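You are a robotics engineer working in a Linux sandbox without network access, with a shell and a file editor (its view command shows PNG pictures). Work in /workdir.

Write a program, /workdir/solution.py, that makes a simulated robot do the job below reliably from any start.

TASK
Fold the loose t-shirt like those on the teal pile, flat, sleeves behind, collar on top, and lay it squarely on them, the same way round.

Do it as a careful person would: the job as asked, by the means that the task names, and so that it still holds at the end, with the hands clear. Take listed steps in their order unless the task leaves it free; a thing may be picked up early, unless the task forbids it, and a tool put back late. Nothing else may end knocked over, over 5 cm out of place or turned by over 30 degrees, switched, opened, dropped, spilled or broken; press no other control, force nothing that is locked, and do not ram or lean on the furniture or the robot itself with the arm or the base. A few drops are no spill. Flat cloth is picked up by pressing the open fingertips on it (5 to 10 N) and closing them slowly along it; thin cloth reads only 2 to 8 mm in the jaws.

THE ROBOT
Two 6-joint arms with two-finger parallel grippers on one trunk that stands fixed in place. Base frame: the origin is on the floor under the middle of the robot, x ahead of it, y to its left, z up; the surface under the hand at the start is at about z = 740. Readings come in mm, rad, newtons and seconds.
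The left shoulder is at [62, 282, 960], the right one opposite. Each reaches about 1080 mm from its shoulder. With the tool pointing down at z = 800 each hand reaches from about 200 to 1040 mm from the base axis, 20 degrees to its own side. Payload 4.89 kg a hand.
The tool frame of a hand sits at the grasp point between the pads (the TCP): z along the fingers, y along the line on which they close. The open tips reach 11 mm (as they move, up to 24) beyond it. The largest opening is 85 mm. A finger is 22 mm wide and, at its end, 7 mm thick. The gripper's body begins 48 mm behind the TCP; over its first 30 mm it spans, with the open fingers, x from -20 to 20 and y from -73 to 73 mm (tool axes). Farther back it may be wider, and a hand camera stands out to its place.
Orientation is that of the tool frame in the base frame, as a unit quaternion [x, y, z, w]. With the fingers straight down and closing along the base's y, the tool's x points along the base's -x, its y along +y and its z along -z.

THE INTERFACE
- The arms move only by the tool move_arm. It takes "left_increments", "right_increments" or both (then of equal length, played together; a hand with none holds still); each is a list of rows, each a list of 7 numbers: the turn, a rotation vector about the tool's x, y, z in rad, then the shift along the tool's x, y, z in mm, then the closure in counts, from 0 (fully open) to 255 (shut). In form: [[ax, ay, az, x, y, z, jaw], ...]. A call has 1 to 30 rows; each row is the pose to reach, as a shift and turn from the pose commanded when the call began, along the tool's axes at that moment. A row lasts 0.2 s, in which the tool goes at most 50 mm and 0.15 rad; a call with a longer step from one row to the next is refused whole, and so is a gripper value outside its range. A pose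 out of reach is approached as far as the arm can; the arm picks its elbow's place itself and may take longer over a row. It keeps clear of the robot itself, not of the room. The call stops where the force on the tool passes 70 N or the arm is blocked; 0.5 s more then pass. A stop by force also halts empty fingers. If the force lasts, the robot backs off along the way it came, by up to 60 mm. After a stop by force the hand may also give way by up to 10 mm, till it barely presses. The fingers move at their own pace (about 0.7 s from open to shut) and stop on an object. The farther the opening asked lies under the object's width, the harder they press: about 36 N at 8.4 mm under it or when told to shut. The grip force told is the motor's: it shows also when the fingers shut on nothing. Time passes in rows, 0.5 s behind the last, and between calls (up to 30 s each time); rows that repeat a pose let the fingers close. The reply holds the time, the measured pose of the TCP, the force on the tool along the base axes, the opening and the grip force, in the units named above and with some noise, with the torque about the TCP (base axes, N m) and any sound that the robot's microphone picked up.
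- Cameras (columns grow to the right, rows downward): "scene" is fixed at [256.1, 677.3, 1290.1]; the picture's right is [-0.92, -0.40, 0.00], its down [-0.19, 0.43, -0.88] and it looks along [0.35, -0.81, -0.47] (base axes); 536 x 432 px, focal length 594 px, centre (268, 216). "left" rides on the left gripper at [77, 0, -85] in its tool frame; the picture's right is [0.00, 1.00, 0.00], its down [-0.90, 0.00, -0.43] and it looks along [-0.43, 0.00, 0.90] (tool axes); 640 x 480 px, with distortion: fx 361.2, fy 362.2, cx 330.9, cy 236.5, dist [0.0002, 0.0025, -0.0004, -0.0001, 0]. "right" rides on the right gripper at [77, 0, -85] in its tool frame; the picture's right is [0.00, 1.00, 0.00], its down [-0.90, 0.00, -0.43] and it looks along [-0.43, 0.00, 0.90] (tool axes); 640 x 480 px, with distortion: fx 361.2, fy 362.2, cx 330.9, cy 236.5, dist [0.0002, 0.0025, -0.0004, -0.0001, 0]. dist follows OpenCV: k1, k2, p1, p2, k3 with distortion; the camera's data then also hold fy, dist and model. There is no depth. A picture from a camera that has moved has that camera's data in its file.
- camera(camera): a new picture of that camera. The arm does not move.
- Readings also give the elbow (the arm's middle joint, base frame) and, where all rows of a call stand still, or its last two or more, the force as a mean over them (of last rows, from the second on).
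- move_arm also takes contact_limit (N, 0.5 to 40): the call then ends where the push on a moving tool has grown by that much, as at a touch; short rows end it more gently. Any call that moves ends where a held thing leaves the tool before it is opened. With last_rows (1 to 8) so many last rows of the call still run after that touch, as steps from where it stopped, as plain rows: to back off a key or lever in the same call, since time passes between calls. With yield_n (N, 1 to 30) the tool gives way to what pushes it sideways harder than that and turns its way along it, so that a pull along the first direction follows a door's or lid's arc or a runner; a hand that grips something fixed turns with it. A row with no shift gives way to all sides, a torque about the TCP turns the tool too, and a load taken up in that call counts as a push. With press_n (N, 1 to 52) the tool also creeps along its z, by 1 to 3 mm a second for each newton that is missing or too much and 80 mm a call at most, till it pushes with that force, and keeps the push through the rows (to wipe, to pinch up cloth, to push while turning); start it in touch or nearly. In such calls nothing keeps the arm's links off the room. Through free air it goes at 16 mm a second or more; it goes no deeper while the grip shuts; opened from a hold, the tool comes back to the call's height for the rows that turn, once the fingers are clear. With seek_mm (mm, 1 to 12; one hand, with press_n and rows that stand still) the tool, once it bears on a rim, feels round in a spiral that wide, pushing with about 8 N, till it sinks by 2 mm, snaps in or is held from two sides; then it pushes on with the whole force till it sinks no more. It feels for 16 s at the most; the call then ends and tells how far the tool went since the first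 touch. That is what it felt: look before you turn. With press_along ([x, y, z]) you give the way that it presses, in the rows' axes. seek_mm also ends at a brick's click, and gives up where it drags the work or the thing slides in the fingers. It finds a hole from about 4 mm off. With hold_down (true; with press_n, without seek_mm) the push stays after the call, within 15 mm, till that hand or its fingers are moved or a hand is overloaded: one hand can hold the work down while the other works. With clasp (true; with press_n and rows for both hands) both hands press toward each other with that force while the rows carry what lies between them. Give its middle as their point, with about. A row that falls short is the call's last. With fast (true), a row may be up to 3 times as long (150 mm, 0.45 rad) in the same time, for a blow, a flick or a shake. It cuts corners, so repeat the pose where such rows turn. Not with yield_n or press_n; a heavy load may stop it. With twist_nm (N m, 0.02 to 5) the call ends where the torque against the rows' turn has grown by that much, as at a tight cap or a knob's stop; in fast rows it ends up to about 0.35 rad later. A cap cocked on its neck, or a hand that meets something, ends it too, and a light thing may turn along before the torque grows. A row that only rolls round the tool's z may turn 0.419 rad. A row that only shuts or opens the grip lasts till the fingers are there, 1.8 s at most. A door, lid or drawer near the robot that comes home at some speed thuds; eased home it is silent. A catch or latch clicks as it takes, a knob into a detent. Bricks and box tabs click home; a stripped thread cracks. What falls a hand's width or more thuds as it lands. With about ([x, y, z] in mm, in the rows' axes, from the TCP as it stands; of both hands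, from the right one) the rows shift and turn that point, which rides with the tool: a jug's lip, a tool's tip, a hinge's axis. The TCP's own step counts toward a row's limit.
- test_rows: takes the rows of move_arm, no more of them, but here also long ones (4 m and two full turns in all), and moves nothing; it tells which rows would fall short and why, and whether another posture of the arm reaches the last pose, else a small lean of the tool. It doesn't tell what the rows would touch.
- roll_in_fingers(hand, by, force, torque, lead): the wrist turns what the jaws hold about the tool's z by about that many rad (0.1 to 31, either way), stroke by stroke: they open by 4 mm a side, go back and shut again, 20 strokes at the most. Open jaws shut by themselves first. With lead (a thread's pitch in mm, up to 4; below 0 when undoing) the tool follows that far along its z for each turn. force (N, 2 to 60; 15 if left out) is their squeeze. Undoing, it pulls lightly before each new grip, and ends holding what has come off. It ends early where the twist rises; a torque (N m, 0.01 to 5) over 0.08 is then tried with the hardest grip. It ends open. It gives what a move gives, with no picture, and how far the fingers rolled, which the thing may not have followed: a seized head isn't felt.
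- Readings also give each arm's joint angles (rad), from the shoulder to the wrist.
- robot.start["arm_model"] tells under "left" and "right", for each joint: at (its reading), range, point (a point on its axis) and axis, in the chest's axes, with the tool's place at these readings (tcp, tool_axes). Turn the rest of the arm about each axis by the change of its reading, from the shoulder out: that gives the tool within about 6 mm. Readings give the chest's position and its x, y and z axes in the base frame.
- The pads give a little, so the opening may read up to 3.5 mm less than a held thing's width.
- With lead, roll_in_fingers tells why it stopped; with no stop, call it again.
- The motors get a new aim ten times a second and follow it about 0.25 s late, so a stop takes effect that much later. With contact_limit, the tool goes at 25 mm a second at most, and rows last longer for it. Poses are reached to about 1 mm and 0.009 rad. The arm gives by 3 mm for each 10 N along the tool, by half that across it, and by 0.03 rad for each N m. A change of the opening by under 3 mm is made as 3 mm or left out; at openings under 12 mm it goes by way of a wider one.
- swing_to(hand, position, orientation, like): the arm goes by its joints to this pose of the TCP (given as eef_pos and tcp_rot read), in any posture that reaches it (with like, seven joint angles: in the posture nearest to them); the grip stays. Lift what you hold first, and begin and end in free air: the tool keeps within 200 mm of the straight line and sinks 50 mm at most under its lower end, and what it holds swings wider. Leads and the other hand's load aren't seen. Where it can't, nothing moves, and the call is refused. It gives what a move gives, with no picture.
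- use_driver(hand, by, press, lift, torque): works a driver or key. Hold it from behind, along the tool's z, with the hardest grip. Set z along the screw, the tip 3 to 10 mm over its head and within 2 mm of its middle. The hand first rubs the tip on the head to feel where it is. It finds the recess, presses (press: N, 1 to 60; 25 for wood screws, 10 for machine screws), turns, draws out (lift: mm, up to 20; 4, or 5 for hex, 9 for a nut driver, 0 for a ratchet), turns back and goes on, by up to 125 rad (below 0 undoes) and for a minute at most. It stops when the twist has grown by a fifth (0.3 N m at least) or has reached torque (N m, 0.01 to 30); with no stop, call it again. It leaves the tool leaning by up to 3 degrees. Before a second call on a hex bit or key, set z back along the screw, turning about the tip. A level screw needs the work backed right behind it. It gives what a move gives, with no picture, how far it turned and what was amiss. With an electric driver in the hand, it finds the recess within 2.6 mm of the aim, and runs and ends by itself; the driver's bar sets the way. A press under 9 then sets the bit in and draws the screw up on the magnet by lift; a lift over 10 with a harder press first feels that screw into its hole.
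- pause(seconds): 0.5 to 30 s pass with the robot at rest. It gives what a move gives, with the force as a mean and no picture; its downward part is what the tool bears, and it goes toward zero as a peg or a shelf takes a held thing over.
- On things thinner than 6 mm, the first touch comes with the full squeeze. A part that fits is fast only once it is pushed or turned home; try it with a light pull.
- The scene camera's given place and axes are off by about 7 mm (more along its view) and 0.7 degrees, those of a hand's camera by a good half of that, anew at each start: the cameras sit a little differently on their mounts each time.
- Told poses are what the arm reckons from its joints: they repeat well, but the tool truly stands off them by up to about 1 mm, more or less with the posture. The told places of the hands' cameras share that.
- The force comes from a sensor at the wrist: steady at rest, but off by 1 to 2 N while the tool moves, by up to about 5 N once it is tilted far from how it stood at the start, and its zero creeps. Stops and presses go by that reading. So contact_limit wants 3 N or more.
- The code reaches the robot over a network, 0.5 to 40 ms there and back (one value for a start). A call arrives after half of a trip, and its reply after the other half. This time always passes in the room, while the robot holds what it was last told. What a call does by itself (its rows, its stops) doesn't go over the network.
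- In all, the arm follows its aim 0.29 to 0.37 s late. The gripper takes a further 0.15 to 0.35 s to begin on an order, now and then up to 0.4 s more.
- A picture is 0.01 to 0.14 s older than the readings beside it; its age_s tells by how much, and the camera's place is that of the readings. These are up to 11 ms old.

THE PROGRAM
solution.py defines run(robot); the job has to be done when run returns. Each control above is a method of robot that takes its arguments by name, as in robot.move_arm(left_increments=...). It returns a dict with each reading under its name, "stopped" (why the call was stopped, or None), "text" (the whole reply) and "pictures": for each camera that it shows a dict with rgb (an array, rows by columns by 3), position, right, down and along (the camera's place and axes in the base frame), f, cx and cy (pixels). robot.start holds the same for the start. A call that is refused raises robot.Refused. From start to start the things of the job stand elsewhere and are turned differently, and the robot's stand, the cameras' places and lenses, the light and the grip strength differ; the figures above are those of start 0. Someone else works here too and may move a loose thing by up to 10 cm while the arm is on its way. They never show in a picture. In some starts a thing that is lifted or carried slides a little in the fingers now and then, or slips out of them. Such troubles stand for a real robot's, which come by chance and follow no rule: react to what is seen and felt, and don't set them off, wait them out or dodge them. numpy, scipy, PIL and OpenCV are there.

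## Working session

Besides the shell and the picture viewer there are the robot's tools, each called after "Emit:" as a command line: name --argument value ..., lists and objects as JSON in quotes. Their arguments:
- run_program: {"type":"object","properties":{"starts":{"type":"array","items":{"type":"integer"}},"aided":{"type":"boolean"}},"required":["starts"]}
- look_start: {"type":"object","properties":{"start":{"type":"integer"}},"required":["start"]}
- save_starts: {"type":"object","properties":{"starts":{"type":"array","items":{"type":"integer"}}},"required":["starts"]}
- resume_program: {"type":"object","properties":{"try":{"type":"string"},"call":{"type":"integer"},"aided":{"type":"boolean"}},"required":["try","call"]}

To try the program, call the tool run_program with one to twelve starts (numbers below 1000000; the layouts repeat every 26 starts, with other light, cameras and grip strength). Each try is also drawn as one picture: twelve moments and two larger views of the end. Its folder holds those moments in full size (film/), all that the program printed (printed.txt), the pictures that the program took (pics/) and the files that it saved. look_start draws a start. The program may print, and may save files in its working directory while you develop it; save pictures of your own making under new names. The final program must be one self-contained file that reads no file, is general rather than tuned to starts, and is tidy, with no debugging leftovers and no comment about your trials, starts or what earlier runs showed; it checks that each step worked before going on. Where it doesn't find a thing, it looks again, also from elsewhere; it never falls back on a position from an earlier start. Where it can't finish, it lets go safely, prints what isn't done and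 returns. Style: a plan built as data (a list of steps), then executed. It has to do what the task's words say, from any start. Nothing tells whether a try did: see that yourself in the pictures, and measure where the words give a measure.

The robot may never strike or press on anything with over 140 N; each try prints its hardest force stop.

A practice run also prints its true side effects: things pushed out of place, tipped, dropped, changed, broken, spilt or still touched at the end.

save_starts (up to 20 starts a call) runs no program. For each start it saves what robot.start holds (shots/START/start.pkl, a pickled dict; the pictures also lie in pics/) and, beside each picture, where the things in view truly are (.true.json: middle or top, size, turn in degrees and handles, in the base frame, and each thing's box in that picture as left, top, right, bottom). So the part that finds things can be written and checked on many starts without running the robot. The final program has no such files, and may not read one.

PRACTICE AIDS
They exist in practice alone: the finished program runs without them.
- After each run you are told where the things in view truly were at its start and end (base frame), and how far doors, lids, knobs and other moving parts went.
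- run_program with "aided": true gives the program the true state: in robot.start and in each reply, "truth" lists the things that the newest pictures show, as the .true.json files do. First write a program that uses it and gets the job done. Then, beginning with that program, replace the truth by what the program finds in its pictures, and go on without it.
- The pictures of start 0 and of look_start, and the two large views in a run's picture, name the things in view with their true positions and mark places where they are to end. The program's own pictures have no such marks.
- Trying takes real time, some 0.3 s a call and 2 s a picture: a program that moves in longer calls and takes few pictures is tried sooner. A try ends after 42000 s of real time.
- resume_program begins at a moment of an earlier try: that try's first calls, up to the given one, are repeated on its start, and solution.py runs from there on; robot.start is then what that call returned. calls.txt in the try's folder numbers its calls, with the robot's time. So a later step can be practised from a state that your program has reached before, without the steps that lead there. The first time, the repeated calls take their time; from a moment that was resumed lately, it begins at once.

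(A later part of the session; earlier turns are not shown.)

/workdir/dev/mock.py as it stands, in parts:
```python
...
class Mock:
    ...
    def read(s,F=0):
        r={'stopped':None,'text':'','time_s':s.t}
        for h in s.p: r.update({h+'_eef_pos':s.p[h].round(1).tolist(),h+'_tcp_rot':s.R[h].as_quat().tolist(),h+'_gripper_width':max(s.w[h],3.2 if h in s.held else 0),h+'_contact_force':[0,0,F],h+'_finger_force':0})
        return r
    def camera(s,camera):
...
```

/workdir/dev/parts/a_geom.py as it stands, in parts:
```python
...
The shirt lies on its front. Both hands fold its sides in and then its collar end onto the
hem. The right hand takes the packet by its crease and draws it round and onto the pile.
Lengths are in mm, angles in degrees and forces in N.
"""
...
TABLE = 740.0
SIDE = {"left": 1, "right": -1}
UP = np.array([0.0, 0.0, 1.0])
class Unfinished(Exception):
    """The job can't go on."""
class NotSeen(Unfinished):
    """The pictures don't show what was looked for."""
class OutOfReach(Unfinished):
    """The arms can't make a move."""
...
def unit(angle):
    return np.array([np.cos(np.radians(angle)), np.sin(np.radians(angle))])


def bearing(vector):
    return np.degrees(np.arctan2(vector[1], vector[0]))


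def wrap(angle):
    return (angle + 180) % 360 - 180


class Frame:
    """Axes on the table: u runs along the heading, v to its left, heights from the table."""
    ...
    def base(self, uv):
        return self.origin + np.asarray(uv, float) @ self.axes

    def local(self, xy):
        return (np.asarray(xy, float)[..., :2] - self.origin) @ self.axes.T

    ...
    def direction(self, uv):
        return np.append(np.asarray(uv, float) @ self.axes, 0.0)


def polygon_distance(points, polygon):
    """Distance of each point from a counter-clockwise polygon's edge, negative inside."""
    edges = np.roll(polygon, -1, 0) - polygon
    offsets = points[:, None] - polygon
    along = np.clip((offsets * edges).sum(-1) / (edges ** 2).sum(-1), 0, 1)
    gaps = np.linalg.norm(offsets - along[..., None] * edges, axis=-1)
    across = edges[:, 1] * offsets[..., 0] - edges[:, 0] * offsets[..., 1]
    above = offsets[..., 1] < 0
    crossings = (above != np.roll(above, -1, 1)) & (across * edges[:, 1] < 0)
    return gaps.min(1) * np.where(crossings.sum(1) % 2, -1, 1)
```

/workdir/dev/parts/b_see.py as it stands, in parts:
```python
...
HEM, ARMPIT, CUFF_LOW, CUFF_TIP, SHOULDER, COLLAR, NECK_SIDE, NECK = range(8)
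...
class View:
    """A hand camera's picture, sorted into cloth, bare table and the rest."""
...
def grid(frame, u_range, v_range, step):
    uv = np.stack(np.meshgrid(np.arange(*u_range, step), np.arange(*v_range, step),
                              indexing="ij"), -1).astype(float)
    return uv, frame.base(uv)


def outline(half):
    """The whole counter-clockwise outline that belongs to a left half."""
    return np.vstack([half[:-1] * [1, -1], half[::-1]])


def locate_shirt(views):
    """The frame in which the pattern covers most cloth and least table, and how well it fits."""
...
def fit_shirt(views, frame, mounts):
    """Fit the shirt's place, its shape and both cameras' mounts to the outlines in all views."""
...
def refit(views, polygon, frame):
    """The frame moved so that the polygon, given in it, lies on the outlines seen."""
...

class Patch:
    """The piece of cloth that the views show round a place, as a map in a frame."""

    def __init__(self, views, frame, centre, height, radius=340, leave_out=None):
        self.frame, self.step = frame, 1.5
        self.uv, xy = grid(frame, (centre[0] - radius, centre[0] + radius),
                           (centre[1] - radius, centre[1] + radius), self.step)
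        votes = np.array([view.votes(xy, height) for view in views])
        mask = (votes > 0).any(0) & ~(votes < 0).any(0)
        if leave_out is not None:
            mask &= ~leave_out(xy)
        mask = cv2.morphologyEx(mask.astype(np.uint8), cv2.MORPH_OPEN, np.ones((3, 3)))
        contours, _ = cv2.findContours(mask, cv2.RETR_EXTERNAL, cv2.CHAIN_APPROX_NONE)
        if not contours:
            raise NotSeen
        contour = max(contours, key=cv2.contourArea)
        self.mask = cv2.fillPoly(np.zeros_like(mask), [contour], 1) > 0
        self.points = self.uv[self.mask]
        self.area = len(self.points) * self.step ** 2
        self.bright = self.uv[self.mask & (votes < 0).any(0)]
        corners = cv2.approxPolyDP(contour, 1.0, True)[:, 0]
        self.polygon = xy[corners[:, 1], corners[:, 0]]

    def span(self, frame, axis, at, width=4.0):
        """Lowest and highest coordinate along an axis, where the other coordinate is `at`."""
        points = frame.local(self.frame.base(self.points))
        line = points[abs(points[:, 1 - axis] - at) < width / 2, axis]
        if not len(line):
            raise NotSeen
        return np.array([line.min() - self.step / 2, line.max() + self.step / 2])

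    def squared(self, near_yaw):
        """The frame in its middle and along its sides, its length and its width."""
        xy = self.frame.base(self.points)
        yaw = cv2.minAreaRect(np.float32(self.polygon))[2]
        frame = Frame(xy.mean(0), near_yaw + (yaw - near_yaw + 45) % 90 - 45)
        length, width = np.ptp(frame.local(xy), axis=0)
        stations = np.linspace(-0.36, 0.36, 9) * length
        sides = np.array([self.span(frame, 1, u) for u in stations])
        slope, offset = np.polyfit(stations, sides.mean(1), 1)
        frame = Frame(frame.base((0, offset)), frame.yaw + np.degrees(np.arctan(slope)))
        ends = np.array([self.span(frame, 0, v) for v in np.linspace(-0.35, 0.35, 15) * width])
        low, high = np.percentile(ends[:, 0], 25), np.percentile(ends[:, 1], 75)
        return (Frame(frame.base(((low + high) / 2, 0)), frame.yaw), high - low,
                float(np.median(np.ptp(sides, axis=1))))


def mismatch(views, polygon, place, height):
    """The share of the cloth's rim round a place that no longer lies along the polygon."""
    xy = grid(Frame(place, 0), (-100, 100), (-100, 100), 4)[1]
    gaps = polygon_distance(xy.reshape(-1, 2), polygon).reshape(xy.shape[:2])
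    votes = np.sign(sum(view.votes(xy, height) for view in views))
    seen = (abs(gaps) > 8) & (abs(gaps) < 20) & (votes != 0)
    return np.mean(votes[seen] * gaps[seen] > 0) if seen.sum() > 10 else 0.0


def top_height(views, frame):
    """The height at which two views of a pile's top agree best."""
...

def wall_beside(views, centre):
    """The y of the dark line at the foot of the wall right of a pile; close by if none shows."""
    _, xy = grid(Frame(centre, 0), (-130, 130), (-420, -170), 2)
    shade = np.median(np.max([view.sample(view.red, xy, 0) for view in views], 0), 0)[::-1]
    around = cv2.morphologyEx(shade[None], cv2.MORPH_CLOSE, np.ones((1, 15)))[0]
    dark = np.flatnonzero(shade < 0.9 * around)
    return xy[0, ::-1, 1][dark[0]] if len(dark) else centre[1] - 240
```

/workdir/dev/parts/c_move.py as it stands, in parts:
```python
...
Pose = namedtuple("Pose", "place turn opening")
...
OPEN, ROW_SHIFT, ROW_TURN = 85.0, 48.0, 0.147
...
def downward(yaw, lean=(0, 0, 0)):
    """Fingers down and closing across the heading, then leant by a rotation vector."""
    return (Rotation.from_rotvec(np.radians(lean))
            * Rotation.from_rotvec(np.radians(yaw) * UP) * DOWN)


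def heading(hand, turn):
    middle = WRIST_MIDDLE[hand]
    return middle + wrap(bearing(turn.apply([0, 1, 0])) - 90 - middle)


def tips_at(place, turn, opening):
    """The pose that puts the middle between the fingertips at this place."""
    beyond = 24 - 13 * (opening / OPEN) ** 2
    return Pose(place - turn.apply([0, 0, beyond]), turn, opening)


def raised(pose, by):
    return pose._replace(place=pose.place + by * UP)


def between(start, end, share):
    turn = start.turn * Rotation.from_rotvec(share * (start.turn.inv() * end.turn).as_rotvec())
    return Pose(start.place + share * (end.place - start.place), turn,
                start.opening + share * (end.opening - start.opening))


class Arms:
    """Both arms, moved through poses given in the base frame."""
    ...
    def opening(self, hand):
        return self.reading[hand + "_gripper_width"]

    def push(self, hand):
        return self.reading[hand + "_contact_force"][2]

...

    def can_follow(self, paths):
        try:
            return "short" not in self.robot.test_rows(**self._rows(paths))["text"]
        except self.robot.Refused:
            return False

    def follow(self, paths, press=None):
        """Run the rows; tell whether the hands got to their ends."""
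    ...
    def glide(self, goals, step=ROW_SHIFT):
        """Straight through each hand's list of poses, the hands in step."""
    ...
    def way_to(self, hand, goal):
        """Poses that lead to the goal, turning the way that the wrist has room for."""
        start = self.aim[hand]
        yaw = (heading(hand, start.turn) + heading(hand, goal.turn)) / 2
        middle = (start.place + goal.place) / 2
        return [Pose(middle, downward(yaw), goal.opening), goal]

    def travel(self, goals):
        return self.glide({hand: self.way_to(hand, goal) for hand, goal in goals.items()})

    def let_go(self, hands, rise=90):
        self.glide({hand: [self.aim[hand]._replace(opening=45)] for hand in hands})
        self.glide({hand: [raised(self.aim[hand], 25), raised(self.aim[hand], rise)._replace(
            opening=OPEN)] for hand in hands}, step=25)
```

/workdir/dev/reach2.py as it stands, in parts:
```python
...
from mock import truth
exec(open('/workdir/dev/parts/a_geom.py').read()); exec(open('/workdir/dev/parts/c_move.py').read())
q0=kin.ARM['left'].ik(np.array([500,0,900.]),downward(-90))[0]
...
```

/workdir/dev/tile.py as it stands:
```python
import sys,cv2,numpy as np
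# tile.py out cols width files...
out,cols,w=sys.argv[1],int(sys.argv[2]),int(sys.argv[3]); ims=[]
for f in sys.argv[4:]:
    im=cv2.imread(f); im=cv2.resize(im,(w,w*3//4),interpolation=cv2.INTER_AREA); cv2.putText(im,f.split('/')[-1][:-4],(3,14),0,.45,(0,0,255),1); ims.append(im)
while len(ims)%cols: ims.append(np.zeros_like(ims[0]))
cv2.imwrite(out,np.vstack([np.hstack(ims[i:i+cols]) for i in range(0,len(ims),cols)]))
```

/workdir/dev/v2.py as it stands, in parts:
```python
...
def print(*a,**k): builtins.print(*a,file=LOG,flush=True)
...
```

View /workdir/dev/t1.png

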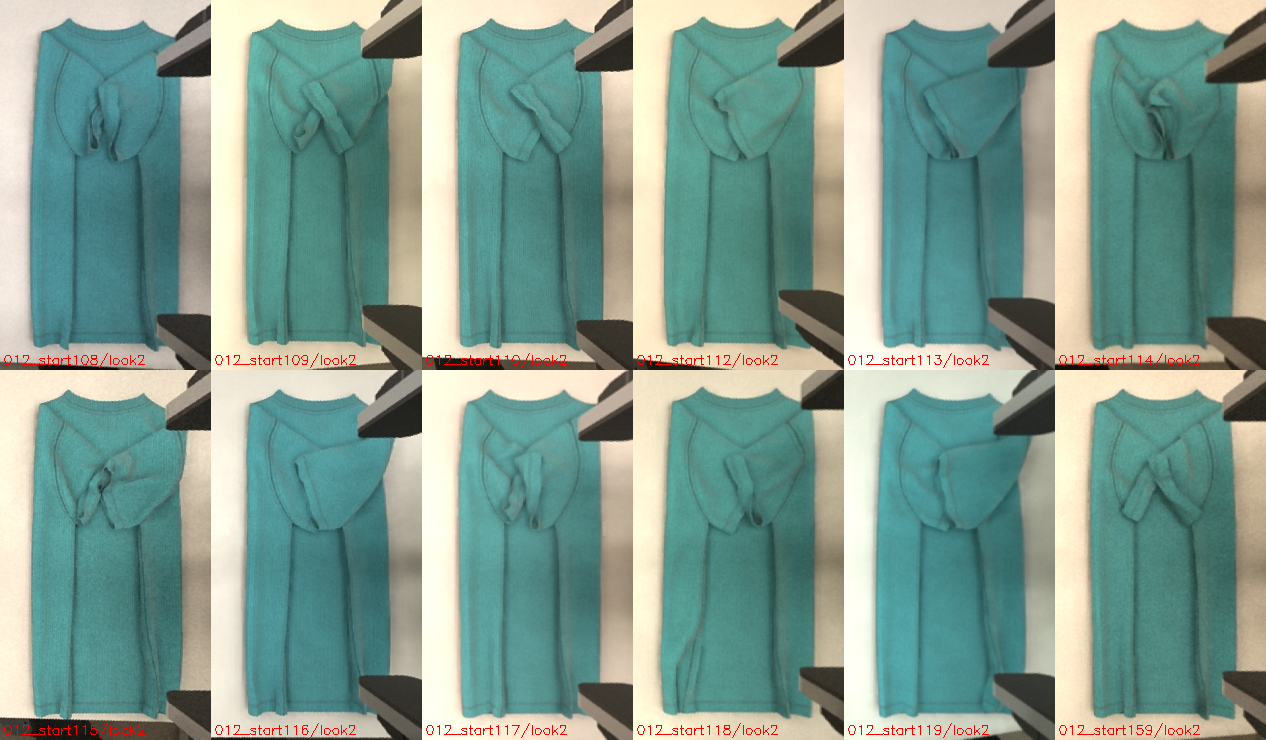

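View /workdir/dev/t2.png

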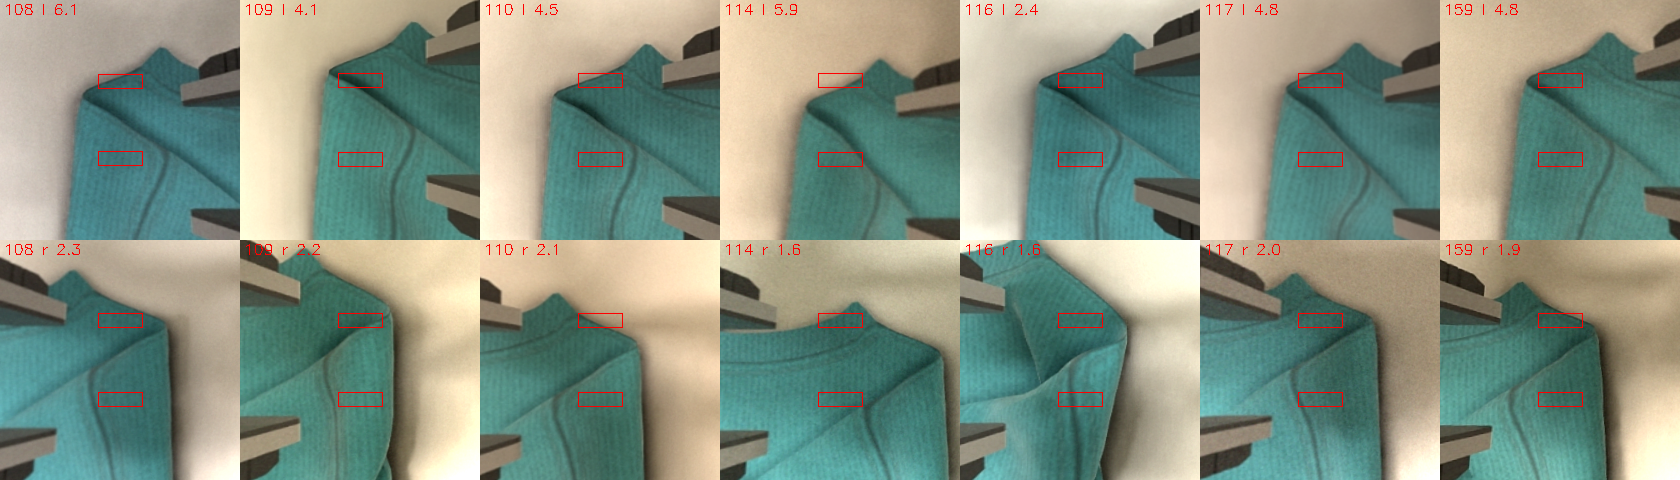

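```bash
cd /workdir; grep -n -A25 'fold the collar' runs/011_start98/log.txt | cut -c1-220; cat dev/z_var_011.py | head -20; ls runs/012_start109/pics/*.png | tail -14; for s in 109 117 159; do f=$(ls runs/012_start$s/pics/*_right.png | tail -4 | head -1); echo $f; done; python3 dev/tile.py dev/t.png 3 420 $(for s in 109 117 159; do ls runs/012_start$s/pics/*_right.png | tail -4 | head -1; done) $(for s in 109 117 159; do ls runs/012_start$s/pics/*_scene.png | tail -4 | head -1; done)
```

```text
32:fold the collar end onto the hem t=51.2  
33-   no: left hand would fall short: row 3 (row 3: the arm would meet the robot's body; short by 29.0 mm and 0.0 rad; another posture of the arm reac
34-   no: left hand would fall short: row 3 (row 3: the arm would meet the robot's body; short by 29.0 mm and 0.0 rad; another posture of the arm reac
35-   no: left hand would fall short: row 3 (row 3: the arm would meet the robot's body; short by 29.0 mm and 0.0 rad; another posture of the arm reac
36-   no: left hand would fall short: row 3 (row 3: the arm would meet the robot's body; short by 29.0 mm and 0.0 rad; another posture of the arm reac
37-   no: left hand would fall short: row 3 (row 3: the arm would meet the robot's body; short by 29.0 mm and 0.0 rad; another posture of the arm reac
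38-   mismatch 0.01
39-   press 3  t=56.3 L[250. 152. 767.] Fz3.6 w26.1 g0.2 
40-   press 6  t=58.1 L[262. 152. 767.] Fz7.3 w3.1 g21.4 
41-   move 4  t=59.5 L[202. 154. 775.] Fz0.6 w3.1 g21.4 
42-   TRUE own [[-302, -57, 21], [-304, 70, 22], [39, 78, 32], [81, 17, 31]] neck [178, 5, 2] top 50.0 box [[-305, 105], [-302, -106], [168, -99], [170, 98]] open 0.57
43-   not seen
44-   no: left hand would fall short: row 2, 3, 4 (row 2: the arm would meet the robot's body; short by 22.0 mm and 0.0 rad; another posture of the ar
45-   no: left hand would fall short: row 2, 3, 4 (row 2: the arm would meet the robot's body; short by 22.0 mm and 0.0 rad; another posture of the ar
46-   no: left hand would fall short: row 2, 3, 4 (row 2: the arm would meet the robot's body; short by 22.0 mm and 0.0 rad; another posture of the ar
47-   no: left hand would fall short: row 2, 3, 4 (row 2: the arm would meet the robot's body; short by 22.0 mm and 0.0 rad; another posture of the ar
48-   no: left hand would fall short: row 2, 3, 4 (row 2: the arm would meet the robot's body; short by 22.0 mm and 0.0 rad; another posture of the ar
49-   mismatch 0.02
50-   move 2 NOT ARRIVED 0.965] right_elbow: [130.1, -366.0, 1376.1] left joints allow a turn about the tool's z of: [0.0, 0.0] chest position: [0.2, 0.0, 960.0] chest axes: [[1.0, 0.0, 0.0], [0.0, 1.0, 0.0], [0.0, 0.0, 
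51-   press 3  t=69.6 L[208. 154. 776.] Fz0.9 w26.1 g0.1 
52-   press 3  t=70.6 L[207. 154. 775.] Fz0.8 w26.1 g0.0 
53-   press 3  t=71.4 L[207. 154. 775.] Fz1.3 w26.1 g0.0 
54-   press 6  t=73.2 L[218. 154. 772.] Fz1.2 w1.6 g23.3 
55-   move 4 NOT ARRIVED right_elbow: [130.1, -366.0, 1376.1] left joints allow a turn about the tool's z of: [0.0, 0.0] chest position: [0.1, 0.0, 960.0] chest axes: [[1.0, 0.0, 0.0001], [0.0, 1.0, 0.0], [-0.0001, 0.0, 
56-   TRUE own [[-248, -63, 21], [-251, 71, 20], [89, 77, 32], [132, 17, 31]] neck [229, 3, 2] top 50.0 box [[-250, 105], [-247, -109], [220, -100], [222, 96]] open 0.57
57-   sides [-93.3 110.8] [-112.8  113.8] [-111.2  113.7] [-106.8  107.8] [-103.8  100.3] ends [-258.2  227.8] [-226.8  236.8] [-226.8  227.8] [-253.8  239.8] [-249.3  217.3]
V = START % 12
HEM_UP = V < 6
CUFF_JAWS, HEM_JAWS, SIDE_SWEEP = [((24, 7), (28, 7), 0), ((24, 7), (28, 7), 30), ((23, 6), (26, 6), 30), ((22, 6), (26, 7), 45)][(V + V // 4) % 4]
CREASE_JAWS = [(40, -3), (31, -3)][V % 2]
MODE = (V // 2) % 3
HALF_LEAN, HALF_SWEEP = [(30, 0), (30, 35), (0, 35)][V % 3]
log('variant', CUFF_JAWS, HEM_JAWS, SIDE_SWEEP, '|', 'hemup' if HEM_UP else 'collar', HALF_LEAN, HALF_SWEEP, '|', MODE, CREASE_JAWS)

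def half_choices(self, extra):
    frame, length, _ = self.patch.squared(self.frame.yaw)
    hem = self.patch.span(frame, 0, 0)[0]
    collar = frame.local(self.patch.polygon)[:, 0].max()
    sides = self.patch.span(frame, 1, hem + 60 if HEM_UP else collar - 55)
    pinches = {}
    for hand, side in SIDE.items():
        v = sides[(side + 1) // 2] - side * (24 + extra)
        if HEM_UP: pinches[hand] = Pinch((self.patch.span(frame, 0, v)[0], v), 180, 32 + 2 * extra, 8 + extra, -90 * side)
        else: pinches[hand] = Pinch((self.patch.span(frame, 0, v)[1], v), 0, 32 + 2 * extra, 8, -90 * side)
    self.frame = frame
    for share, pull in ((1, 0), (0.5, 0), (0, 0), (-.5, 0), (-1, 0)) if HEM_UP else ((1, 0), (1, 45), (1, 90), (0.6, 90), (0.6, 45), (0, 0)):
runs/012_start109/pics/087_scene.png
runs/012_start109/pics/090_left.png
runs/012_start109/pics/091_right.png
runs/012_start109/pics/099_right.png
runs/012_start109/pics/100_scene.png
runs/012_start109/pics/103_right.png
runs/012_start109/pics/104_scene.png
runs/012_start109/pics/106_scene.png
runs/012_start109/pics/107_right.png
runs/012_start109/pics/109_right.png
runs/012_start109/pics/110_scene.png
runs/012_start109/pics/116_right.png
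runs/012_start109/pics/117_right.png
runs/012_start109/pics/118_scene.png
runs/012_start109/pics/107_right.png
runs/012_start117/pics/120_right.png
runs/012_start159/pics/118_right.png
```

View /workdir/dev/t.png

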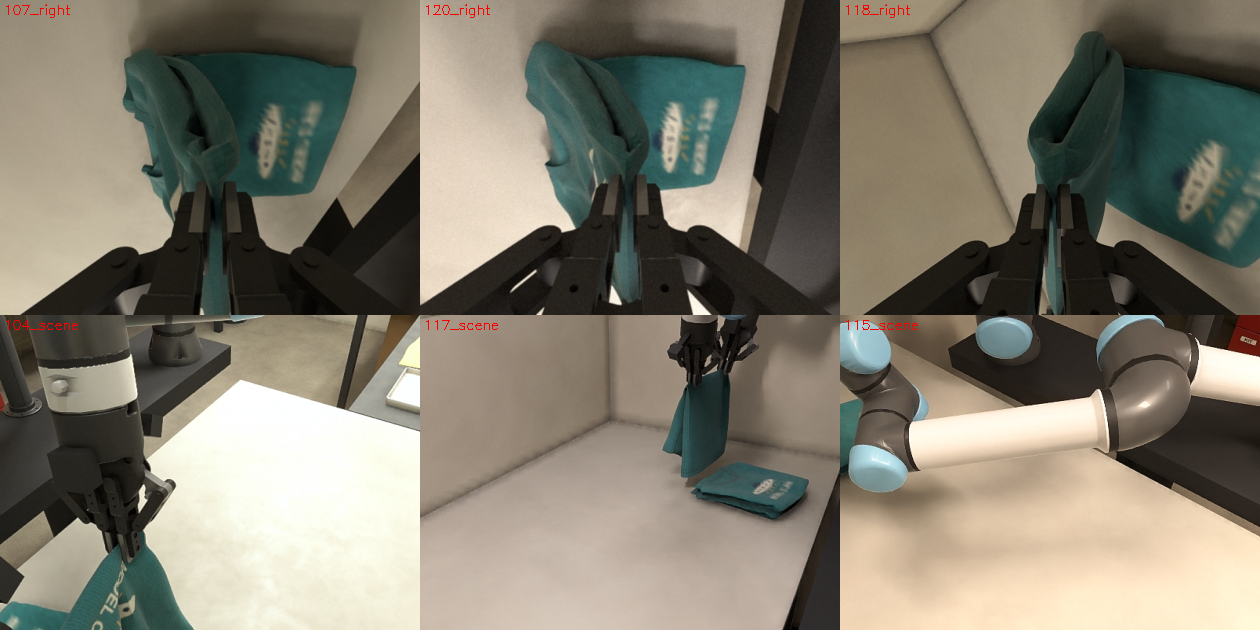

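```bash
cd /workdir; cp dev/parts/d_job.py dev/d_job_012.py; cp dev/parts/z_var.py dev/z_var_012.py
python3 - <<'EOF'
import re
p='/workdir/dev/parts/a_geom.py'; s=open(p).read()
s=s.replace('''hem. The right hand takes the packet by its crease and draws it round and onto the pile.
''','''hem. They take the packet by its crease, draw it a quarter turn round on the table, change
ends, and carry it hanging to the pile, where they lay it down collar end first.
''')
s=s.replace('''def polygon_distance(points, polygon):''','''def centroid(polygon):
    moments = cv2.moments(np.float32(polygon))
    return np.array([moments["m10"], moments["m01"]]) / moments["m00"]


def polygon_distance(points, polygon):''')
open(p,'w').write(s)
EOF
cat > dev/parts/d_job.py <<'EOF'

# ---------------------------------------------------------------- the job

# A pinch across an edge: the edge's point and outward direction, the jaws' opening, how far
# inside the edge the outer finger lands, and the hand's heading; all in the cloth's frame.
# The hand may tilt toward its camera and dip toward the edge.
Pinch = namedtuple("Pinch", "edge outward opening inset yaw tilt dip", defaults=(0, 0))
Pile = namedtuple("Pile", "frame length width height polygon")

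CUFF_JAWS, HEM_JAWS, SHOULDER_JAWS, CREASE_JAWS = (24, 7), (28, 7), (32, 8), (30, -4)
CUFF_AT, CUFF_DRAW = 0.5, 0
SHOULDER_AT, SHOULDER_DIP, SHOULDER_PRESS = 82, 7, 8
CUFF_SLACK, HEM_SLACK, COLLAR_SLACK = 22, 10, -8    # cloth that the bend and the pinch take up
LEAN, SWEEP = 30, 30                 # of a hand at a fold's end, and its way out of the cloth
SPREAD = 72                          # of each hand from the crease's middle
SPRING = 20                          # from the shut fingers to the crease that they let go
# The held line's way onto the pile: how far it is from its end, and how high above the top.
LAY = np.array([(240, 250), (232, 235), (220, 220), (198, 207), (175, 194), (152, 180), (130, 164),
                (107, 145), (85, 125), (63, 102), (42, 78), (26, 58), (12, 40), (4, 28), (0, 20)])
# Stances of two hands that hold one line: their lean along the heading, and how far the left
# and the right one tilt away from each other. The best come first.
UPRIGHT = (0, 10, 10)
FAR_STANCES = ((10, 15, 10), (25, 22, 10), (30, 34, 10), (45, 34, 10), (60, 40, 10))
NEAR_STANCES = [(lean, *tilts) for lean in (0, -15, -30)
                for tilts in ((10, 10), (22, 10), (25, -5), (34, 10))]
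HOLDS, EMPTY = 1.3, 0.7              # the jaws' least reading on taking cloth, and later on
ASTRAY = 45                          # a fold that is off by more than this has failed
TRIES = 4


def eased(start, end, count):
    """Steps from start to end that begin and finish slowly."""
    return [start + (end - start) * (1 - np.cos(np.pi * i / count)) / 2
            for i in range(1, count + 1)]


def held_point(pinch):
    """Where the shut fingers stand: the inner one stays, the outer one gathers the cloth."""
    return np.array(pinch.edge) - unit(pinch.outward) * (pinch.inset + pinch.opening - 2)


def pinch_pose(frame, pinch, thickness):
    """The pose of the open hand just above the cloth."""
    yaw = frame.yaw + pinch.yaw
    lean = pinch.dip * unit(frame.yaw + pinch.outward + 90) - pinch.tilt * unit(yaw + 90)
    middle = held_point(pinch) + unit(pinch.outward) * (pinch.opening / 2 - 2)
    return tips_at(frame(*middle, thickness + 2), downward(yaw, np.append(lean, 0)), pinch.opening)


def fold_arc(frame, pinch, goal, toward, lean, end_height, rows, twist=0, pull=0):
    """The arc that turns a pinched flap over; a pull first draws the cloth the other way."""
    ahead = frame.direction(toward)
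    axis = np.cross(UP, ahead) * lean
    start = frame(*held_point(pinch)) - pull * ahead
    end = frame(*goal) - pull * ahead
    arc = [tips_at(start + pull * (1 - i / 3) * ahead + 4 * i * UP,
                   downward(frame.yaw + pinch.yaw), 0) for i in (1, 2, 3) if pull]
    low = 12 if pull else 2
    for k in np.arange(1, rows + 1) / rows:
        place = start + (end - start) * (1 - np.cos(np.pi * k)) / 2
        rise = 0.36 * np.linalg.norm(end - start) * np.sin(np.pi * k)
        arc.append(tips_at(place + (rise + low + (end_height - low) * k) * UP,
                           downward(frame.yaw + pinch.yaw + twist * k, axis * k), 0))
    out = SWEEP * ahead + (8 + 17 * np.sin(np.radians(lean))) * UP
    clear = Pose(arc[-1].place + out, arc[-1].turn, 34)
    return arc, [clear, raised(clear, 70)._replace(opening=OPEN)]


def line_paths(holders, rows):
    """Both hands' poses for rows of the held line's middle, height, heading and stance."""
    paths = {hand: [] for hand in holders}
    for x, y, height, yaw, lean, *tilts in rows:
        at = Frame((x, y), yaw)
        for hand, tilt in zip(SIDE, tilts):
            side = holders[hand]
            turn = (Rotation.from_rotvec(np.radians(lean) * at.direction((0, 1)))
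                    * downward(yaw - 90 * side, at.direction((-side * tilt, 0))))
            paths[hand].append(tips_at(at(0, side * SPREAD, height), turn, 0))
    return paths


def turn_rows(start, yaw, stride):
    """Draw the packet along the table while it turns round its middle to a new heading."""
    yaws = np.interp(np.linspace(0, 1, 19), (0.12, 0.85), (start.yaw, yaw))
    track = start.base((-110, 0)) + (stride * np.cumsum(unit(yaws), 1) + 110 * unit(yaws)).T
    heights = np.append(np.full(len(yaws) - 1, 24), 18)
    return [np.r_[xy, height, a, UPRIGHT] for xy, height, a in zip(track, heights, yaws)]


def stack_rows(start, end, level, far, near):
    """The rows that lift the packet till it hangs, that swing it round and that lay it down."""
    lifted = np.r_[start.base((-60, 0)), level + LAY[0, 1], start.yaw, UPRIGHT]
    lay = [np.r_[end.base((-back, 0)), level + height, end.yaw,
                 near + np.subtract(far, near) * min(back / 200, 1)] for back, height in LAY]
    count = int(max(np.linalg.norm((lay[0] - lifted)[:2]) / 24, abs(end.yaw - start.yaw) / 5))
    return (eased(np.r_[start.origin, 25, start.yaw, UPRIGHT], lifted, 11),
            eased(lifted, lay[0], count) + lay[:1] * 2, lay[1:])


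class Job:
    def __init__(self, robot):
        self.robot, self.arms = robot, Arms(robot)
        self.mounts = {hand: np.zeros(6) for hand in SIDE}
        self.frame = self.half = self.seen = self.patch = self.pile = None

    # ---- looking

    def views(self, hands=SIDE):
        return [View(hand, self.robot.camera(camera=hand)["pictures"][hand], self.mounts)
                for hand in hands]

    def look_from(self, poses):
        self.arms.travel(poses)
        return self.views(poses)

    def look_at_shirt(self, frame, height):
        """Both hands look down on the shirt from the two sides of a frame."""
        for lift, spread in ((330, 140), (400, 170)):
            views = self.look_from({hand: Pose(frame(0, side * spread, lift), downward(
                frame.yaw - 90 * side), OPEN) for hand, side in SIDE.items()})
            try:
                self.patch = Patch(views, frame, height, leave_out=self.pile.polygon)
            except NotSeen:
                continue
            self.seen = self.patch.polygon
            return views
        raise NotSeen("the shirt is not in sight")

    def look_at_strip(self, unchanged):
        """See the shirt at its full length again, and keep its frame on hem and collar."""
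        before = centroid(self.seen)
        middle = Frame(self.frame.base((self.half[NECK, 0] / 2, 0)), self.frame.yaw)
        views = self.look_at_shirt(middle, 5)
        shift = centroid(self.seen) - before if unchanged else 0
        self.frame = refit(views, outline(self.half),
                           Frame(self.frame.origin + shift, self.frame.yaw))

    def look_at_packet(self, place, yaw):
        """See the folded shirt; its frame then lies in its middle and points to the crease."""
        self.look_at_shirt(Frame(place, 0), 14)
        self.frame, length, width = self.patch.squared(yaw)
        if max(abs(length - self.pile.length), abs(width - self.pile.width)) > ASTRAY:
            raise Unfinished("the folded shirt has not the size of those on the pile")

    def find_shirt(self):
        """Find the flat shirt, and with it how the hand cameras sit on their mounts."""
        views = [View(hand, self.robot.start["pictures"][hand], self.mounts) for hand in SIDE]
        for x, y, z in ((520, 0, 1150), (640, 100, 1180), (440, -100, 1180)):
            views += self.look_from({hand: Pose(np.array([x, y + 240.0 * side, z]), downward(
                -90 * side), OPEN) for hand, side in SIDE.items()})
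            frame, score = locate_shirt(views)
            if score < 0.85:
                continue
            views += self.look_from({hand: Pose(frame(230, 160 * side, 230), downward(
                frame.yaw - 30 * side), OPEN) for hand, side in SIDE.items()})
            self.frame, self.half, error = fit_shirt(views, frame, self.mounts)
            if error < 2.5:
                self.seen = self.frame.base(outline(self.half))
                return
            views = []
        raise NotSeen("no flat t-shirt was found")

    def look_at_pile(self, place, back=0, height=360):
        return self.look_from({"right": Pose(np.append(place + [30 - back, 0], TABLE + height),
                                             downward(0, (0, 22 - back / 7, 0)), OPEN)})

    def pile_is_there(self, views):
        """Whether the pile's near corners still are where they were."""
        pile = self.pile
        return all(mismatch(views, pile.polygon, pile.frame(-pile.length / 2, v), pile.height - 17,
                            slack=14) < 0.2 for v in (-pile.width / 2, pile.width / 2))

    def find_pile(self):
        """Find the pile's middle, size and height, and where its collars point."""
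        spots = [np.array(xy, float) for xy in ((480, -430), (620, -430), (380, -330))]
        for spot in ([self.pile.frame.origin] if self.pile else []) + spots:
            first = self.look_at_pile(spot)
            if self.pile and self.pile_is_there(first):
                return
            try:
                frame = Patch(first, Frame(spot, 0), 30, leave_out=self.seen).squared(0)[0]
                views = first + self.look_at_pile(frame.origin,
                                                  -90 if frame.origin[0] < spot[0] else 90)
                height = top_height(views, frame) + 7
                patch = Patch(views, frame, height - 17, 200, self.seen)
                # The chest print lies on the half away from the collar.
                frame, length, width = patch.squared(bearing(frame.origin - patch.print_place()))
            except NotSeen:
                continue
            if 150 < width < length < 330:
                self.pile = Pile(frame, length, width, height, patch.polygon)
                return
        raise NotSeen("the teal pile was not found")

    # ---- taking and carrying cloth

    def pinch(self, frame, pinches, thickness, press):
        """Press the open tips on the cloth and shut them; False if the cloth has moved away."""
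        arms = self.arms
        poses = {hand: pinch_pose(frame, pinch, thickness) for hand, pinch in pinches.items()}
        held = {hand: frame(*held_point(pinch)) for hand, pinch in pinches.items()}
        if not arms.travel({hand: raised(pose, 60) for hand, pose in poses.items()}):
            return False
        views = self.views(pinches)
        if any(mismatch(views, self.seen, place, thickness) > 0.2 for place in held.values()):
            return False
        arms.glide({hand: [pose] for hand, pose in poses.items()}, step=32)
        for _ in range(3):
            arms.follow({hand: [arms.aim[hand]] * 3 for hand in poses}, press)
            if all(arms.push(hand) > press / 2 for hand in poses):
                break
        shut = {hand: Pose(np.append(tips_at(held[hand], pose.turn, 0).place[:2],
                                     arms.aim[hand].place[2]), pose.turn, 0)
                for hand, pose in poses.items()}
        arms.follow({hand: [between(arms.aim[hand], shut[hand], min(i / 5, 1))
                            for i in range(1, 7)] for hand in poses}, press)
        self.trail = {hand: [raised(arms.aim[hand], 8)] for hand in poses}
        return True

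    def carry(self, paths, least=EMPTY):
        """Take the cloth through the poses. If a hand loses it, put it back and return False."""
        arms = self.arms
        for _ in range(3):
            arrived = arms.glide(paths)
            done = 1 + min(np.argmin([np.linalg.norm(pose.place - arms.place(hand))
                                      for pose in path]) for hand, path in paths.items())
            for hand, path in paths.items():
                self.trail[hand] += path[:done]
            if any(arms.opening(hand) < least for hand in paths):
                break
            if arrived:
                return True
            paths = {hand: path[done:] or path[-1:] for hand, path in paths.items()}
        self.put_back()
        return False

    def put_back(self):
        """Go back the way that the cloth came, and let it go there."""
        self.arms.glide({hand: poses[::-1] for hand, poses in self.trail.items()})
        self.arms.let_go(self.trail)

    # ---- folding

    def fold(self, choices, thickness, press):
        """Fold by the first choice in reach; False if it has to be planned anew."""
        arms = self.arms
        for pinches, moves in choices:
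            trial = {}
            for hand, (arc, out) in moves.items():
                pose = pinch_pose(self.frame, pinches[hand], thickness)
                trial[hand] = arms.way_to(hand, raised(pose, 60)) + [pose] + arc[::-3][::-1] + out
            if arms.can_follow(trial):
                break
        else:
            raise OutOfReach("a fold is out of reach")
        if not (self.pinch(self.frame, pinches, thickness, press)
                and self.carry({hand: arc[:3] for hand, (arc, _) in moves.items()}, HOLDS)
                and self.carry({hand: arc[3:] for hand, (arc, _) in moves.items()})):
            return False
        arms.glide({hand: [arms.aim[hand]._replace(opening=out[0].opening)]
                    for hand, (_, out) in moves.items()})
        arms.glide({hand: out for hand, (_, out) in moves.items()}, step=25)
        return True

    def side_choices(self, side, extra):
        """Ways to fold one side in by its cuff and its hem, the best first."""
        half, line = self.half, self.pile.width / 2 + 2
        along = half[CUFF_TIP] - half[CUFF_LOW]
        outward = bearing(along) + 90
        at_cuff = Pinch((half[CUFF_LOW] + CUFF_AT * along) * [1, side], side * outward,
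                        CUFF_JAWS[0] + 2 * extra, CUFF_JAWS[1] + extra, side * (outward - 90))
        at_hem = Pinch((22, side * half[HEM, 1]), side * 90, HEM_JAWS[0] + 2 * extra,
                       HEM_JAWS[1] + extra, 180)
        own, other = ("left", "right")[::side]
        for lean in LEAN * np.array([1, 0.7, 0.4, 0]):
            for hands in ((own, other), (other, own)):
                pinches, moves = dict(zip(hands, (at_cuff, at_hem))), {}
                for hand, draw, slack in zip(hands, (CUFF_DRAW, 0), (CUFF_SLACK, HEM_SLACK)):
                    u, v = held_point(pinches[hand])
                    moves[hand] = fold_arc(
                        self.frame, pinches[hand], (u - draw, side * (2 * line + slack) - v),
                        (0, -side), lean, 22 - 2 * side, 12,
                        twist=1.6 * (side * 90 - pinches[hand].outward))
                yield pinches, moves

    def fold_side(self, side):
        """Fold a side with its sleeve onto the back, to the pile's width."""
        for attempt in range(TRIES):
            folded = self.fold(self.side_choices(side, 2 * attempt), 3, 6)
            self.look_at_strip(not folded)
            if (side * self.frame.local(self.seen)[:, 1]).max() < self.pile.width / 2 + ASTRAY:
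                return
        raise Unfinished("a side is not folded in")

    def half_choices(self, extra):
        """Ways to fold the collar end onto the hem by the shoulders, the best first."""
        frame = self.frame
        hem, collar = self.patch.span(frame, 0, 0)[0], frame.local(self.seen)[:, 0].max()
        pinches = {hand: Pinch((self.patch.span(frame, 0, side * SHOULDER_AT)[1],
                                side * SHOULDER_AT), 0, SHOULDER_JAWS[0] + extra,
                               SHOULDER_JAWS[1] + 2 * extra, -90 * side, dip=SHOULDER_DIP)
                   for hand, side in SIDE.items()}
        for share, pull in ((1, 0), (1, 45), (1, 90), (0.6, 90), (0.6, 45), (0, 0)):
            moves = {}
            for hand, pinch in pinches.items():
                u, v = held_point(pinch)
                moves[hand] = fold_arc(frame, pinch, (hem + collar - u + COLLAR_SLACK, v), (-1, 0),
                                       share * LEAN, 28, 18, pull=pull)
            yield pinches, moves

    def draw_nearer(self, by=60):
        """Pull the strip toward the robot by the middle of its hem."""
        hand = "left" if self.frame.origin[1] > 0 else "right"
        pinch = Pinch((self.patch.span(self.frame, 0, 0)[0], 0), 180, *HEM_JAWS, -90 * SIDE[hand])
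        start = pinch_pose(self.frame, pinch, 3)
        way = [tips_at(self.frame(held_point(pinch)[0] - back, 0, 10), start.turn, 0)
               for back in np.linspace(0, by, 4)]
        if not self.arms.can_follow({hand: self.arms.way_to(hand, start) + way}):
            raise OutOfReach("the collar end is out of reach")
        if self.pinch(self.frame, {hand: pinch}, 3, 6) and self.carry({hand: way}, HOLDS):
            self.arms.let_go([hand])

    def fold_half(self):
        """Fold the collar end onto the hem, which turns the chest up."""
        for attempt in range(TRIES):
            try:
                if self.fold(self.half_choices(2 * attempt), 8, SHOULDER_PRESS):
                    return self.look_at_packet(self.frame.base((self.pile.length / 2, 0)),
                                               self.frame.yaw)
            except OutOfReach:
                self.draw_nearer()
            self.look_at_strip(True)
        raise Unfinished("the shirt is not folded in half")

    # ---- moving the packet

    def crease_pinches(self, holders, extra):
        """Pinches that scoop up the crease near both its ends, and the frame of the held line."""
        edge = np.mean([self.patch.span(self.frame, 0, side * SPREAD)[1] for side in (1, -1)])
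        pinches = {hand: Pinch((edge, side * SPREAD), 0, CREASE_JAWS[0] + extra, CREASE_JAWS[1],
                               -90 * side, tilt=UPRIGHT[1]) for hand, side in holders.items()}
        return pinches, Frame(self.frame.base((held_point(pinches["left"])[0], 0)), self.frame.yaw)

    def can_carry(self, holders, pinches, rows):
        paths = line_paths(holders, rows[::-3][::-1])
        return self.arms.can_follow({hand: self.arms.way_to(hand, pinch_pose(
            self.frame, pinches[hand], 12)) + paths[hand] for hand in holders})

    def take_crease(self, pinches):
        return self.pinch(self.frame, pinches, 12, 7) and self.carry(
            {hand: [raised(self.arms.aim[hand], by) for by in (12, 25)] for hand in pinches}, HOLDS)

    def leave_crease(self, yaw):
        """Open the hands while they go on along the heading, so that the crease rolls out."""
        ahead, ends = np.append(unit(yaw), 0), dict(self.arms.aim)
        self.arms.glide({hand: [Pose(end.place + 14 * ahead, end.turn, 36)]
                         for hand, end in ends.items()}, step=8)
        self.arms.glide({hand: [Pose(end.place + 20 * (ahead + UP), end.turn, 36),
                                Pose(end.place + 30 * ahead + 90 * UP, end.turn, OPEN)]
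                         for hand, end in ends.items()}, step=25)

    def plan_turn(self, holders, pinches, start):
        """The first quarter turn that keeps off the pile and is in reach."""
        for stride in (11, 8, 5):
            for yaw in (93, -93) if self.frame.origin[1] < 50 else (-93, 93):
                rows = turn_rows(start, yaw, stride)
                swept = np.vstack([Frame(row, row[3]).base(
                    [(u, v) for u in (-220, 75) for v in (-115, 0, 115)]) for row in rows])
                if (polygon_distance(swept, self.pile.polygon).min() > 20
                        and self.can_carry(holders, pinches, rows + [beyond(rows[-1])])):
                    return rows
        raise OutOfReach("the folded shirt can't be turned")

    def turn_packet(self):
        """Draw the packet a quarter turn round, so that the hands can change ends."""
        holders = {"left": 1, "right": -1}
        for attempt in range(TRIES):
            pinches, start = self.crease_pinches(holders, 4 * attempt)
            rows = self.plan_turn(holders, pinches, start)
            if self.take_crease(pinches) and self.carry(line_paths(holders, rows)):
                end = Frame(rows[-1], rows[-1][3])
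                self.leave_crease(end.yaw)
                return self.look_at_packet(end.base((-90, 0)), end.yaw)
            self.look_at_packet(self.frame.origin, self.frame.yaw)
        raise Unfinished("the folded shirt can't be held")

    def plan_stack(self, holders, pinches, start):
        """The way onto the pile, with the first stances in reach at its far and its near end."""
        pile, length = self.pile.frame, self.patch.squared(self.frame.yaw)[1]
        end = Frame(pile.base((SPRING - length / 2, 0)),
                    start.yaw + wrap(pile.yaw + 180 - start.yaw))
        for far in FAR_STANCES:
            lift, swing, _ = stack_rows(start, end, self.pile.height, far, UPRIGHT)
            if not self.can_carry(holders, pinches, lift + swing):
                continue
            for near in NEAR_STANCES:
                lay = stack_rows(start, end, self.pile.height, far, near)[2]
                if self.can_carry(holders, pinches, lift + swing + lay + [beyond(lay[-1])]):
                    return lift, swing, lay
        raise OutOfReach("the pile is out of reach")

    def stack(self):
        """Carry the packet the rest of the way round and lay it on the pile."""
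        holders = {"left": -1, "right": 1}
        for attempt in range(TRIES):
            self.find_pile()
            pinches, start = self.crease_pinches(holders, 4 * attempt)
            lift, swing, lay = self.plan_stack(holders, pinches, start)
            if (self.take_crease(pinches) and self.carry(line_paths(holders, lift))
                    and self.carry(line_paths(holders, swing))):
                if not self.pile_is_there(self.views()):
                    self.put_back()
                elif self.carry(line_paths(holders, lay)):
                    return self.leave_crease(lay[-1][3])
            self.look_at_packet(self.frame.origin, self.frame.yaw)
        raise Unfinished("the folded shirt can't be held")

    def inspect(self):
        """With the hands clear, see that the shirt lies chest up within the pile's edges."""
        arms, pile = self.arms, self.pile
        arms.glide({hand: [raised(arms.aim[hand], 70)] for hand in SIDE})
        arms.travel({"left": Pose(np.array([500.0, 150, TABLE + 280]), downward(-90), OPEN)})
        patch = Patch(self.look_at_pile(pile.frame.origin), pile.frame, pile.height + 15, 200)
        over = abs(pile.frame.local(patch.polygon)).max(0) - [pile.length / 2, pile.width / 2]
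        u, v = pile.frame.local(patch.print_place())
        if over.max() > 25 or u > 0 or abs(v) > 25:
            raise Unfinished("the shirt does not lie squarely on the pile")


def beyond(row):
    """Where the hands go when they leave the line held at this row."""
    return row + np.r_[25 * unit(row[3]), 40, np.zeros(4)]


PLAN = [
    ("find the shirt", Job.find_shirt, ()),
    ("find the pile", Job.find_pile, ()),
    ("fold the left side in", Job.fold_side, (1,)),
    ("fold the right side in", Job.fold_side, (-1,)),
    ("fold the collar end onto the hem", Job.fold_half, ()),
    ("turn the folded shirt", Job.turn_packet, ()),
    ("lay the shirt on the pile", Job.stack, ()),
    ("check that it lies squarely", Job.inspect, ()),
]


def run(robot):
    job = Job(robot)
    for number, (_, step, arguments) in enumerate(PLAN):
        try:
            step(job, *arguments)
        except (Unfinished, robot.Refused) as trouble:
            job.arms.let_go(SIDE)
            print(f"Stopped: {trouble}. Not done: " + "; ".join(s[0] for s in PLAN[number:]))
            return
EOF
python3 - <<'EOF'
p='/workdir/dev/parts/b_see.py'; s=open(p).read()
a=s.index('class Patch:'); b=s.index('    def span(')
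s=s[:a]+'''class Patch:
    """The largest piece of cloth that the views show round a frame's origin."""

    STEP = 1.5

    def __init__(self, views, frame, height, radius=340, leave_out=None):
        _, xy = grid(frame, (-radius, radius), (-radius, radius), self.STEP)
        votes = np.array([view.votes(xy, height) for view in views])
        mask = np.uint8((votes > 0).any(0) & ~(votes < 0).any(0))
        if leave_out is not None:
            corners = [np.int32((frame.local(leave_out)[:, ::-1] + radius) / self.STEP)]
            cv2.polylines(cv2.fillPoly(mask, corners, 0), corners, True, 0, int(40 / self.STEP))
        mask = cv2.morphologyEx(mask, cv2.MORPH_OPEN, np.ones((3, 3)))
        contours, _ = cv2.findContours(mask, cv2.RETR_EXTERNAL, cv2.CHAIN_APPROX_NONE)
        contour = max(contours, key=cv2.contourArea, default=None)
        if contour is None or cv2.contourArea(contour) * self.STEP ** 2 < 100 ** 2:
            raise NotSeen("there is no cloth in sight")
        inside = cv2.fillPoly(np.zeros_like(mask), [contour], 1) > 0
        self.points, self.bright = xy[inside], xy[inside & (votes < 0).any(0)]
        corners = cv2.approxPolyDP(contour, 1.0, True)[:, 0]
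        self.polygon = xy[corners[:, 1], corners[:, 0]]

    def print_place(self):
        """The middle of the bright print on the chest."""
        if len(self.bright) < 50:
            raise NotSeen("the chest print is not in sight")
        return self.bright.mean(0)

'''+s[b:]
s=s.replace('points = frame.local(self.frame.base(self.points))','points = frame.local(self.points)')
s=s.replace('''            raise NotSeen
        return np.array([line.min() - self.step / 2, line.max() + self.step / 2])''','''            raise NotSeen("the cloth's edge is not in sight")
        return np.array([line.min() - self.STEP / 2, line.max() + self.STEP / 2])''')
s=s.replace('''        xy = self.frame.base(self.points)
''','').replace('frame = Frame(xy.mean(0), near_yaw','frame = Frame(self.points.mean(0), near_yaw').replace('np.ptp(frame.local(xy), axis=0)','np.ptp(frame.local(self.points), axis=0)')
s=s.replace('def mismatch(views, polygon, place, height):','def mismatch(views, polygon, place, height, slack=8):').replace('seen = (abs(gaps) > 8) & (abs(gaps) < 20) & (votes != 0)','seen = (abs(gaps) > slack) & (abs(gaps) < slack + 12) & (votes != 0)')
s=s[:s.index('\n\ndef wall_beside')]+'\n'
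open(p,'w').write(s)
p='/workdir/dev/parts/c_move.py'; s=open(p).read()
s=s.replace('''    def can_follow(self, paths):
        try:''','''    def can_follow(self, paths):
        """Whether the arms can go through these poses; nothing moves."""
        try:''')
open(p,'w').write(s)
EOF
grep -n "Frame(self" dev/parts/b_see.py; tail -20 dev/parts/b_see.py
```

```text
197:        frame = Frame(self.points.mean(0), near_yaw + (yaw - near_yaw + 45) % 90 - 45)
                float(np.median(np.ptp(sides, axis=1))))


def mismatch(views, polygon, place, height, slack=8):
    """The share of the cloth's rim round a place that no longer lies along the polygon."""
    xy = grid(Frame(place, 0), (-100, 100), (-100, 100), 4)[1]
    gaps = polygon_distance(xy.reshape(-1, 2), polygon).reshape(xy.shape[:2])
    votes = np.sign(sum(view.votes(xy, height) for view in views))
    seen = (abs(gaps) > slack) & (abs(gaps) < slack + 12) & (votes != 0)
    return np.mean(votes[seen] * gaps[seen] > 0) if seen.sum() > 10 else 0.0


def top_height(views, frame):
    """The height at which two views of a pile's top agree best."""
    _, xy = grid(frame, (-90, 90), (-75, 75), 1.5)
    heights = np.arange(5, 160, 2.0)
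    scores = [np.corrcoef(*(view.sample(view.red, xy, h).ravel() for view in views))[0, 1]
              for h in heights]
    return float(heights[np.nanargmax(scores)])
```

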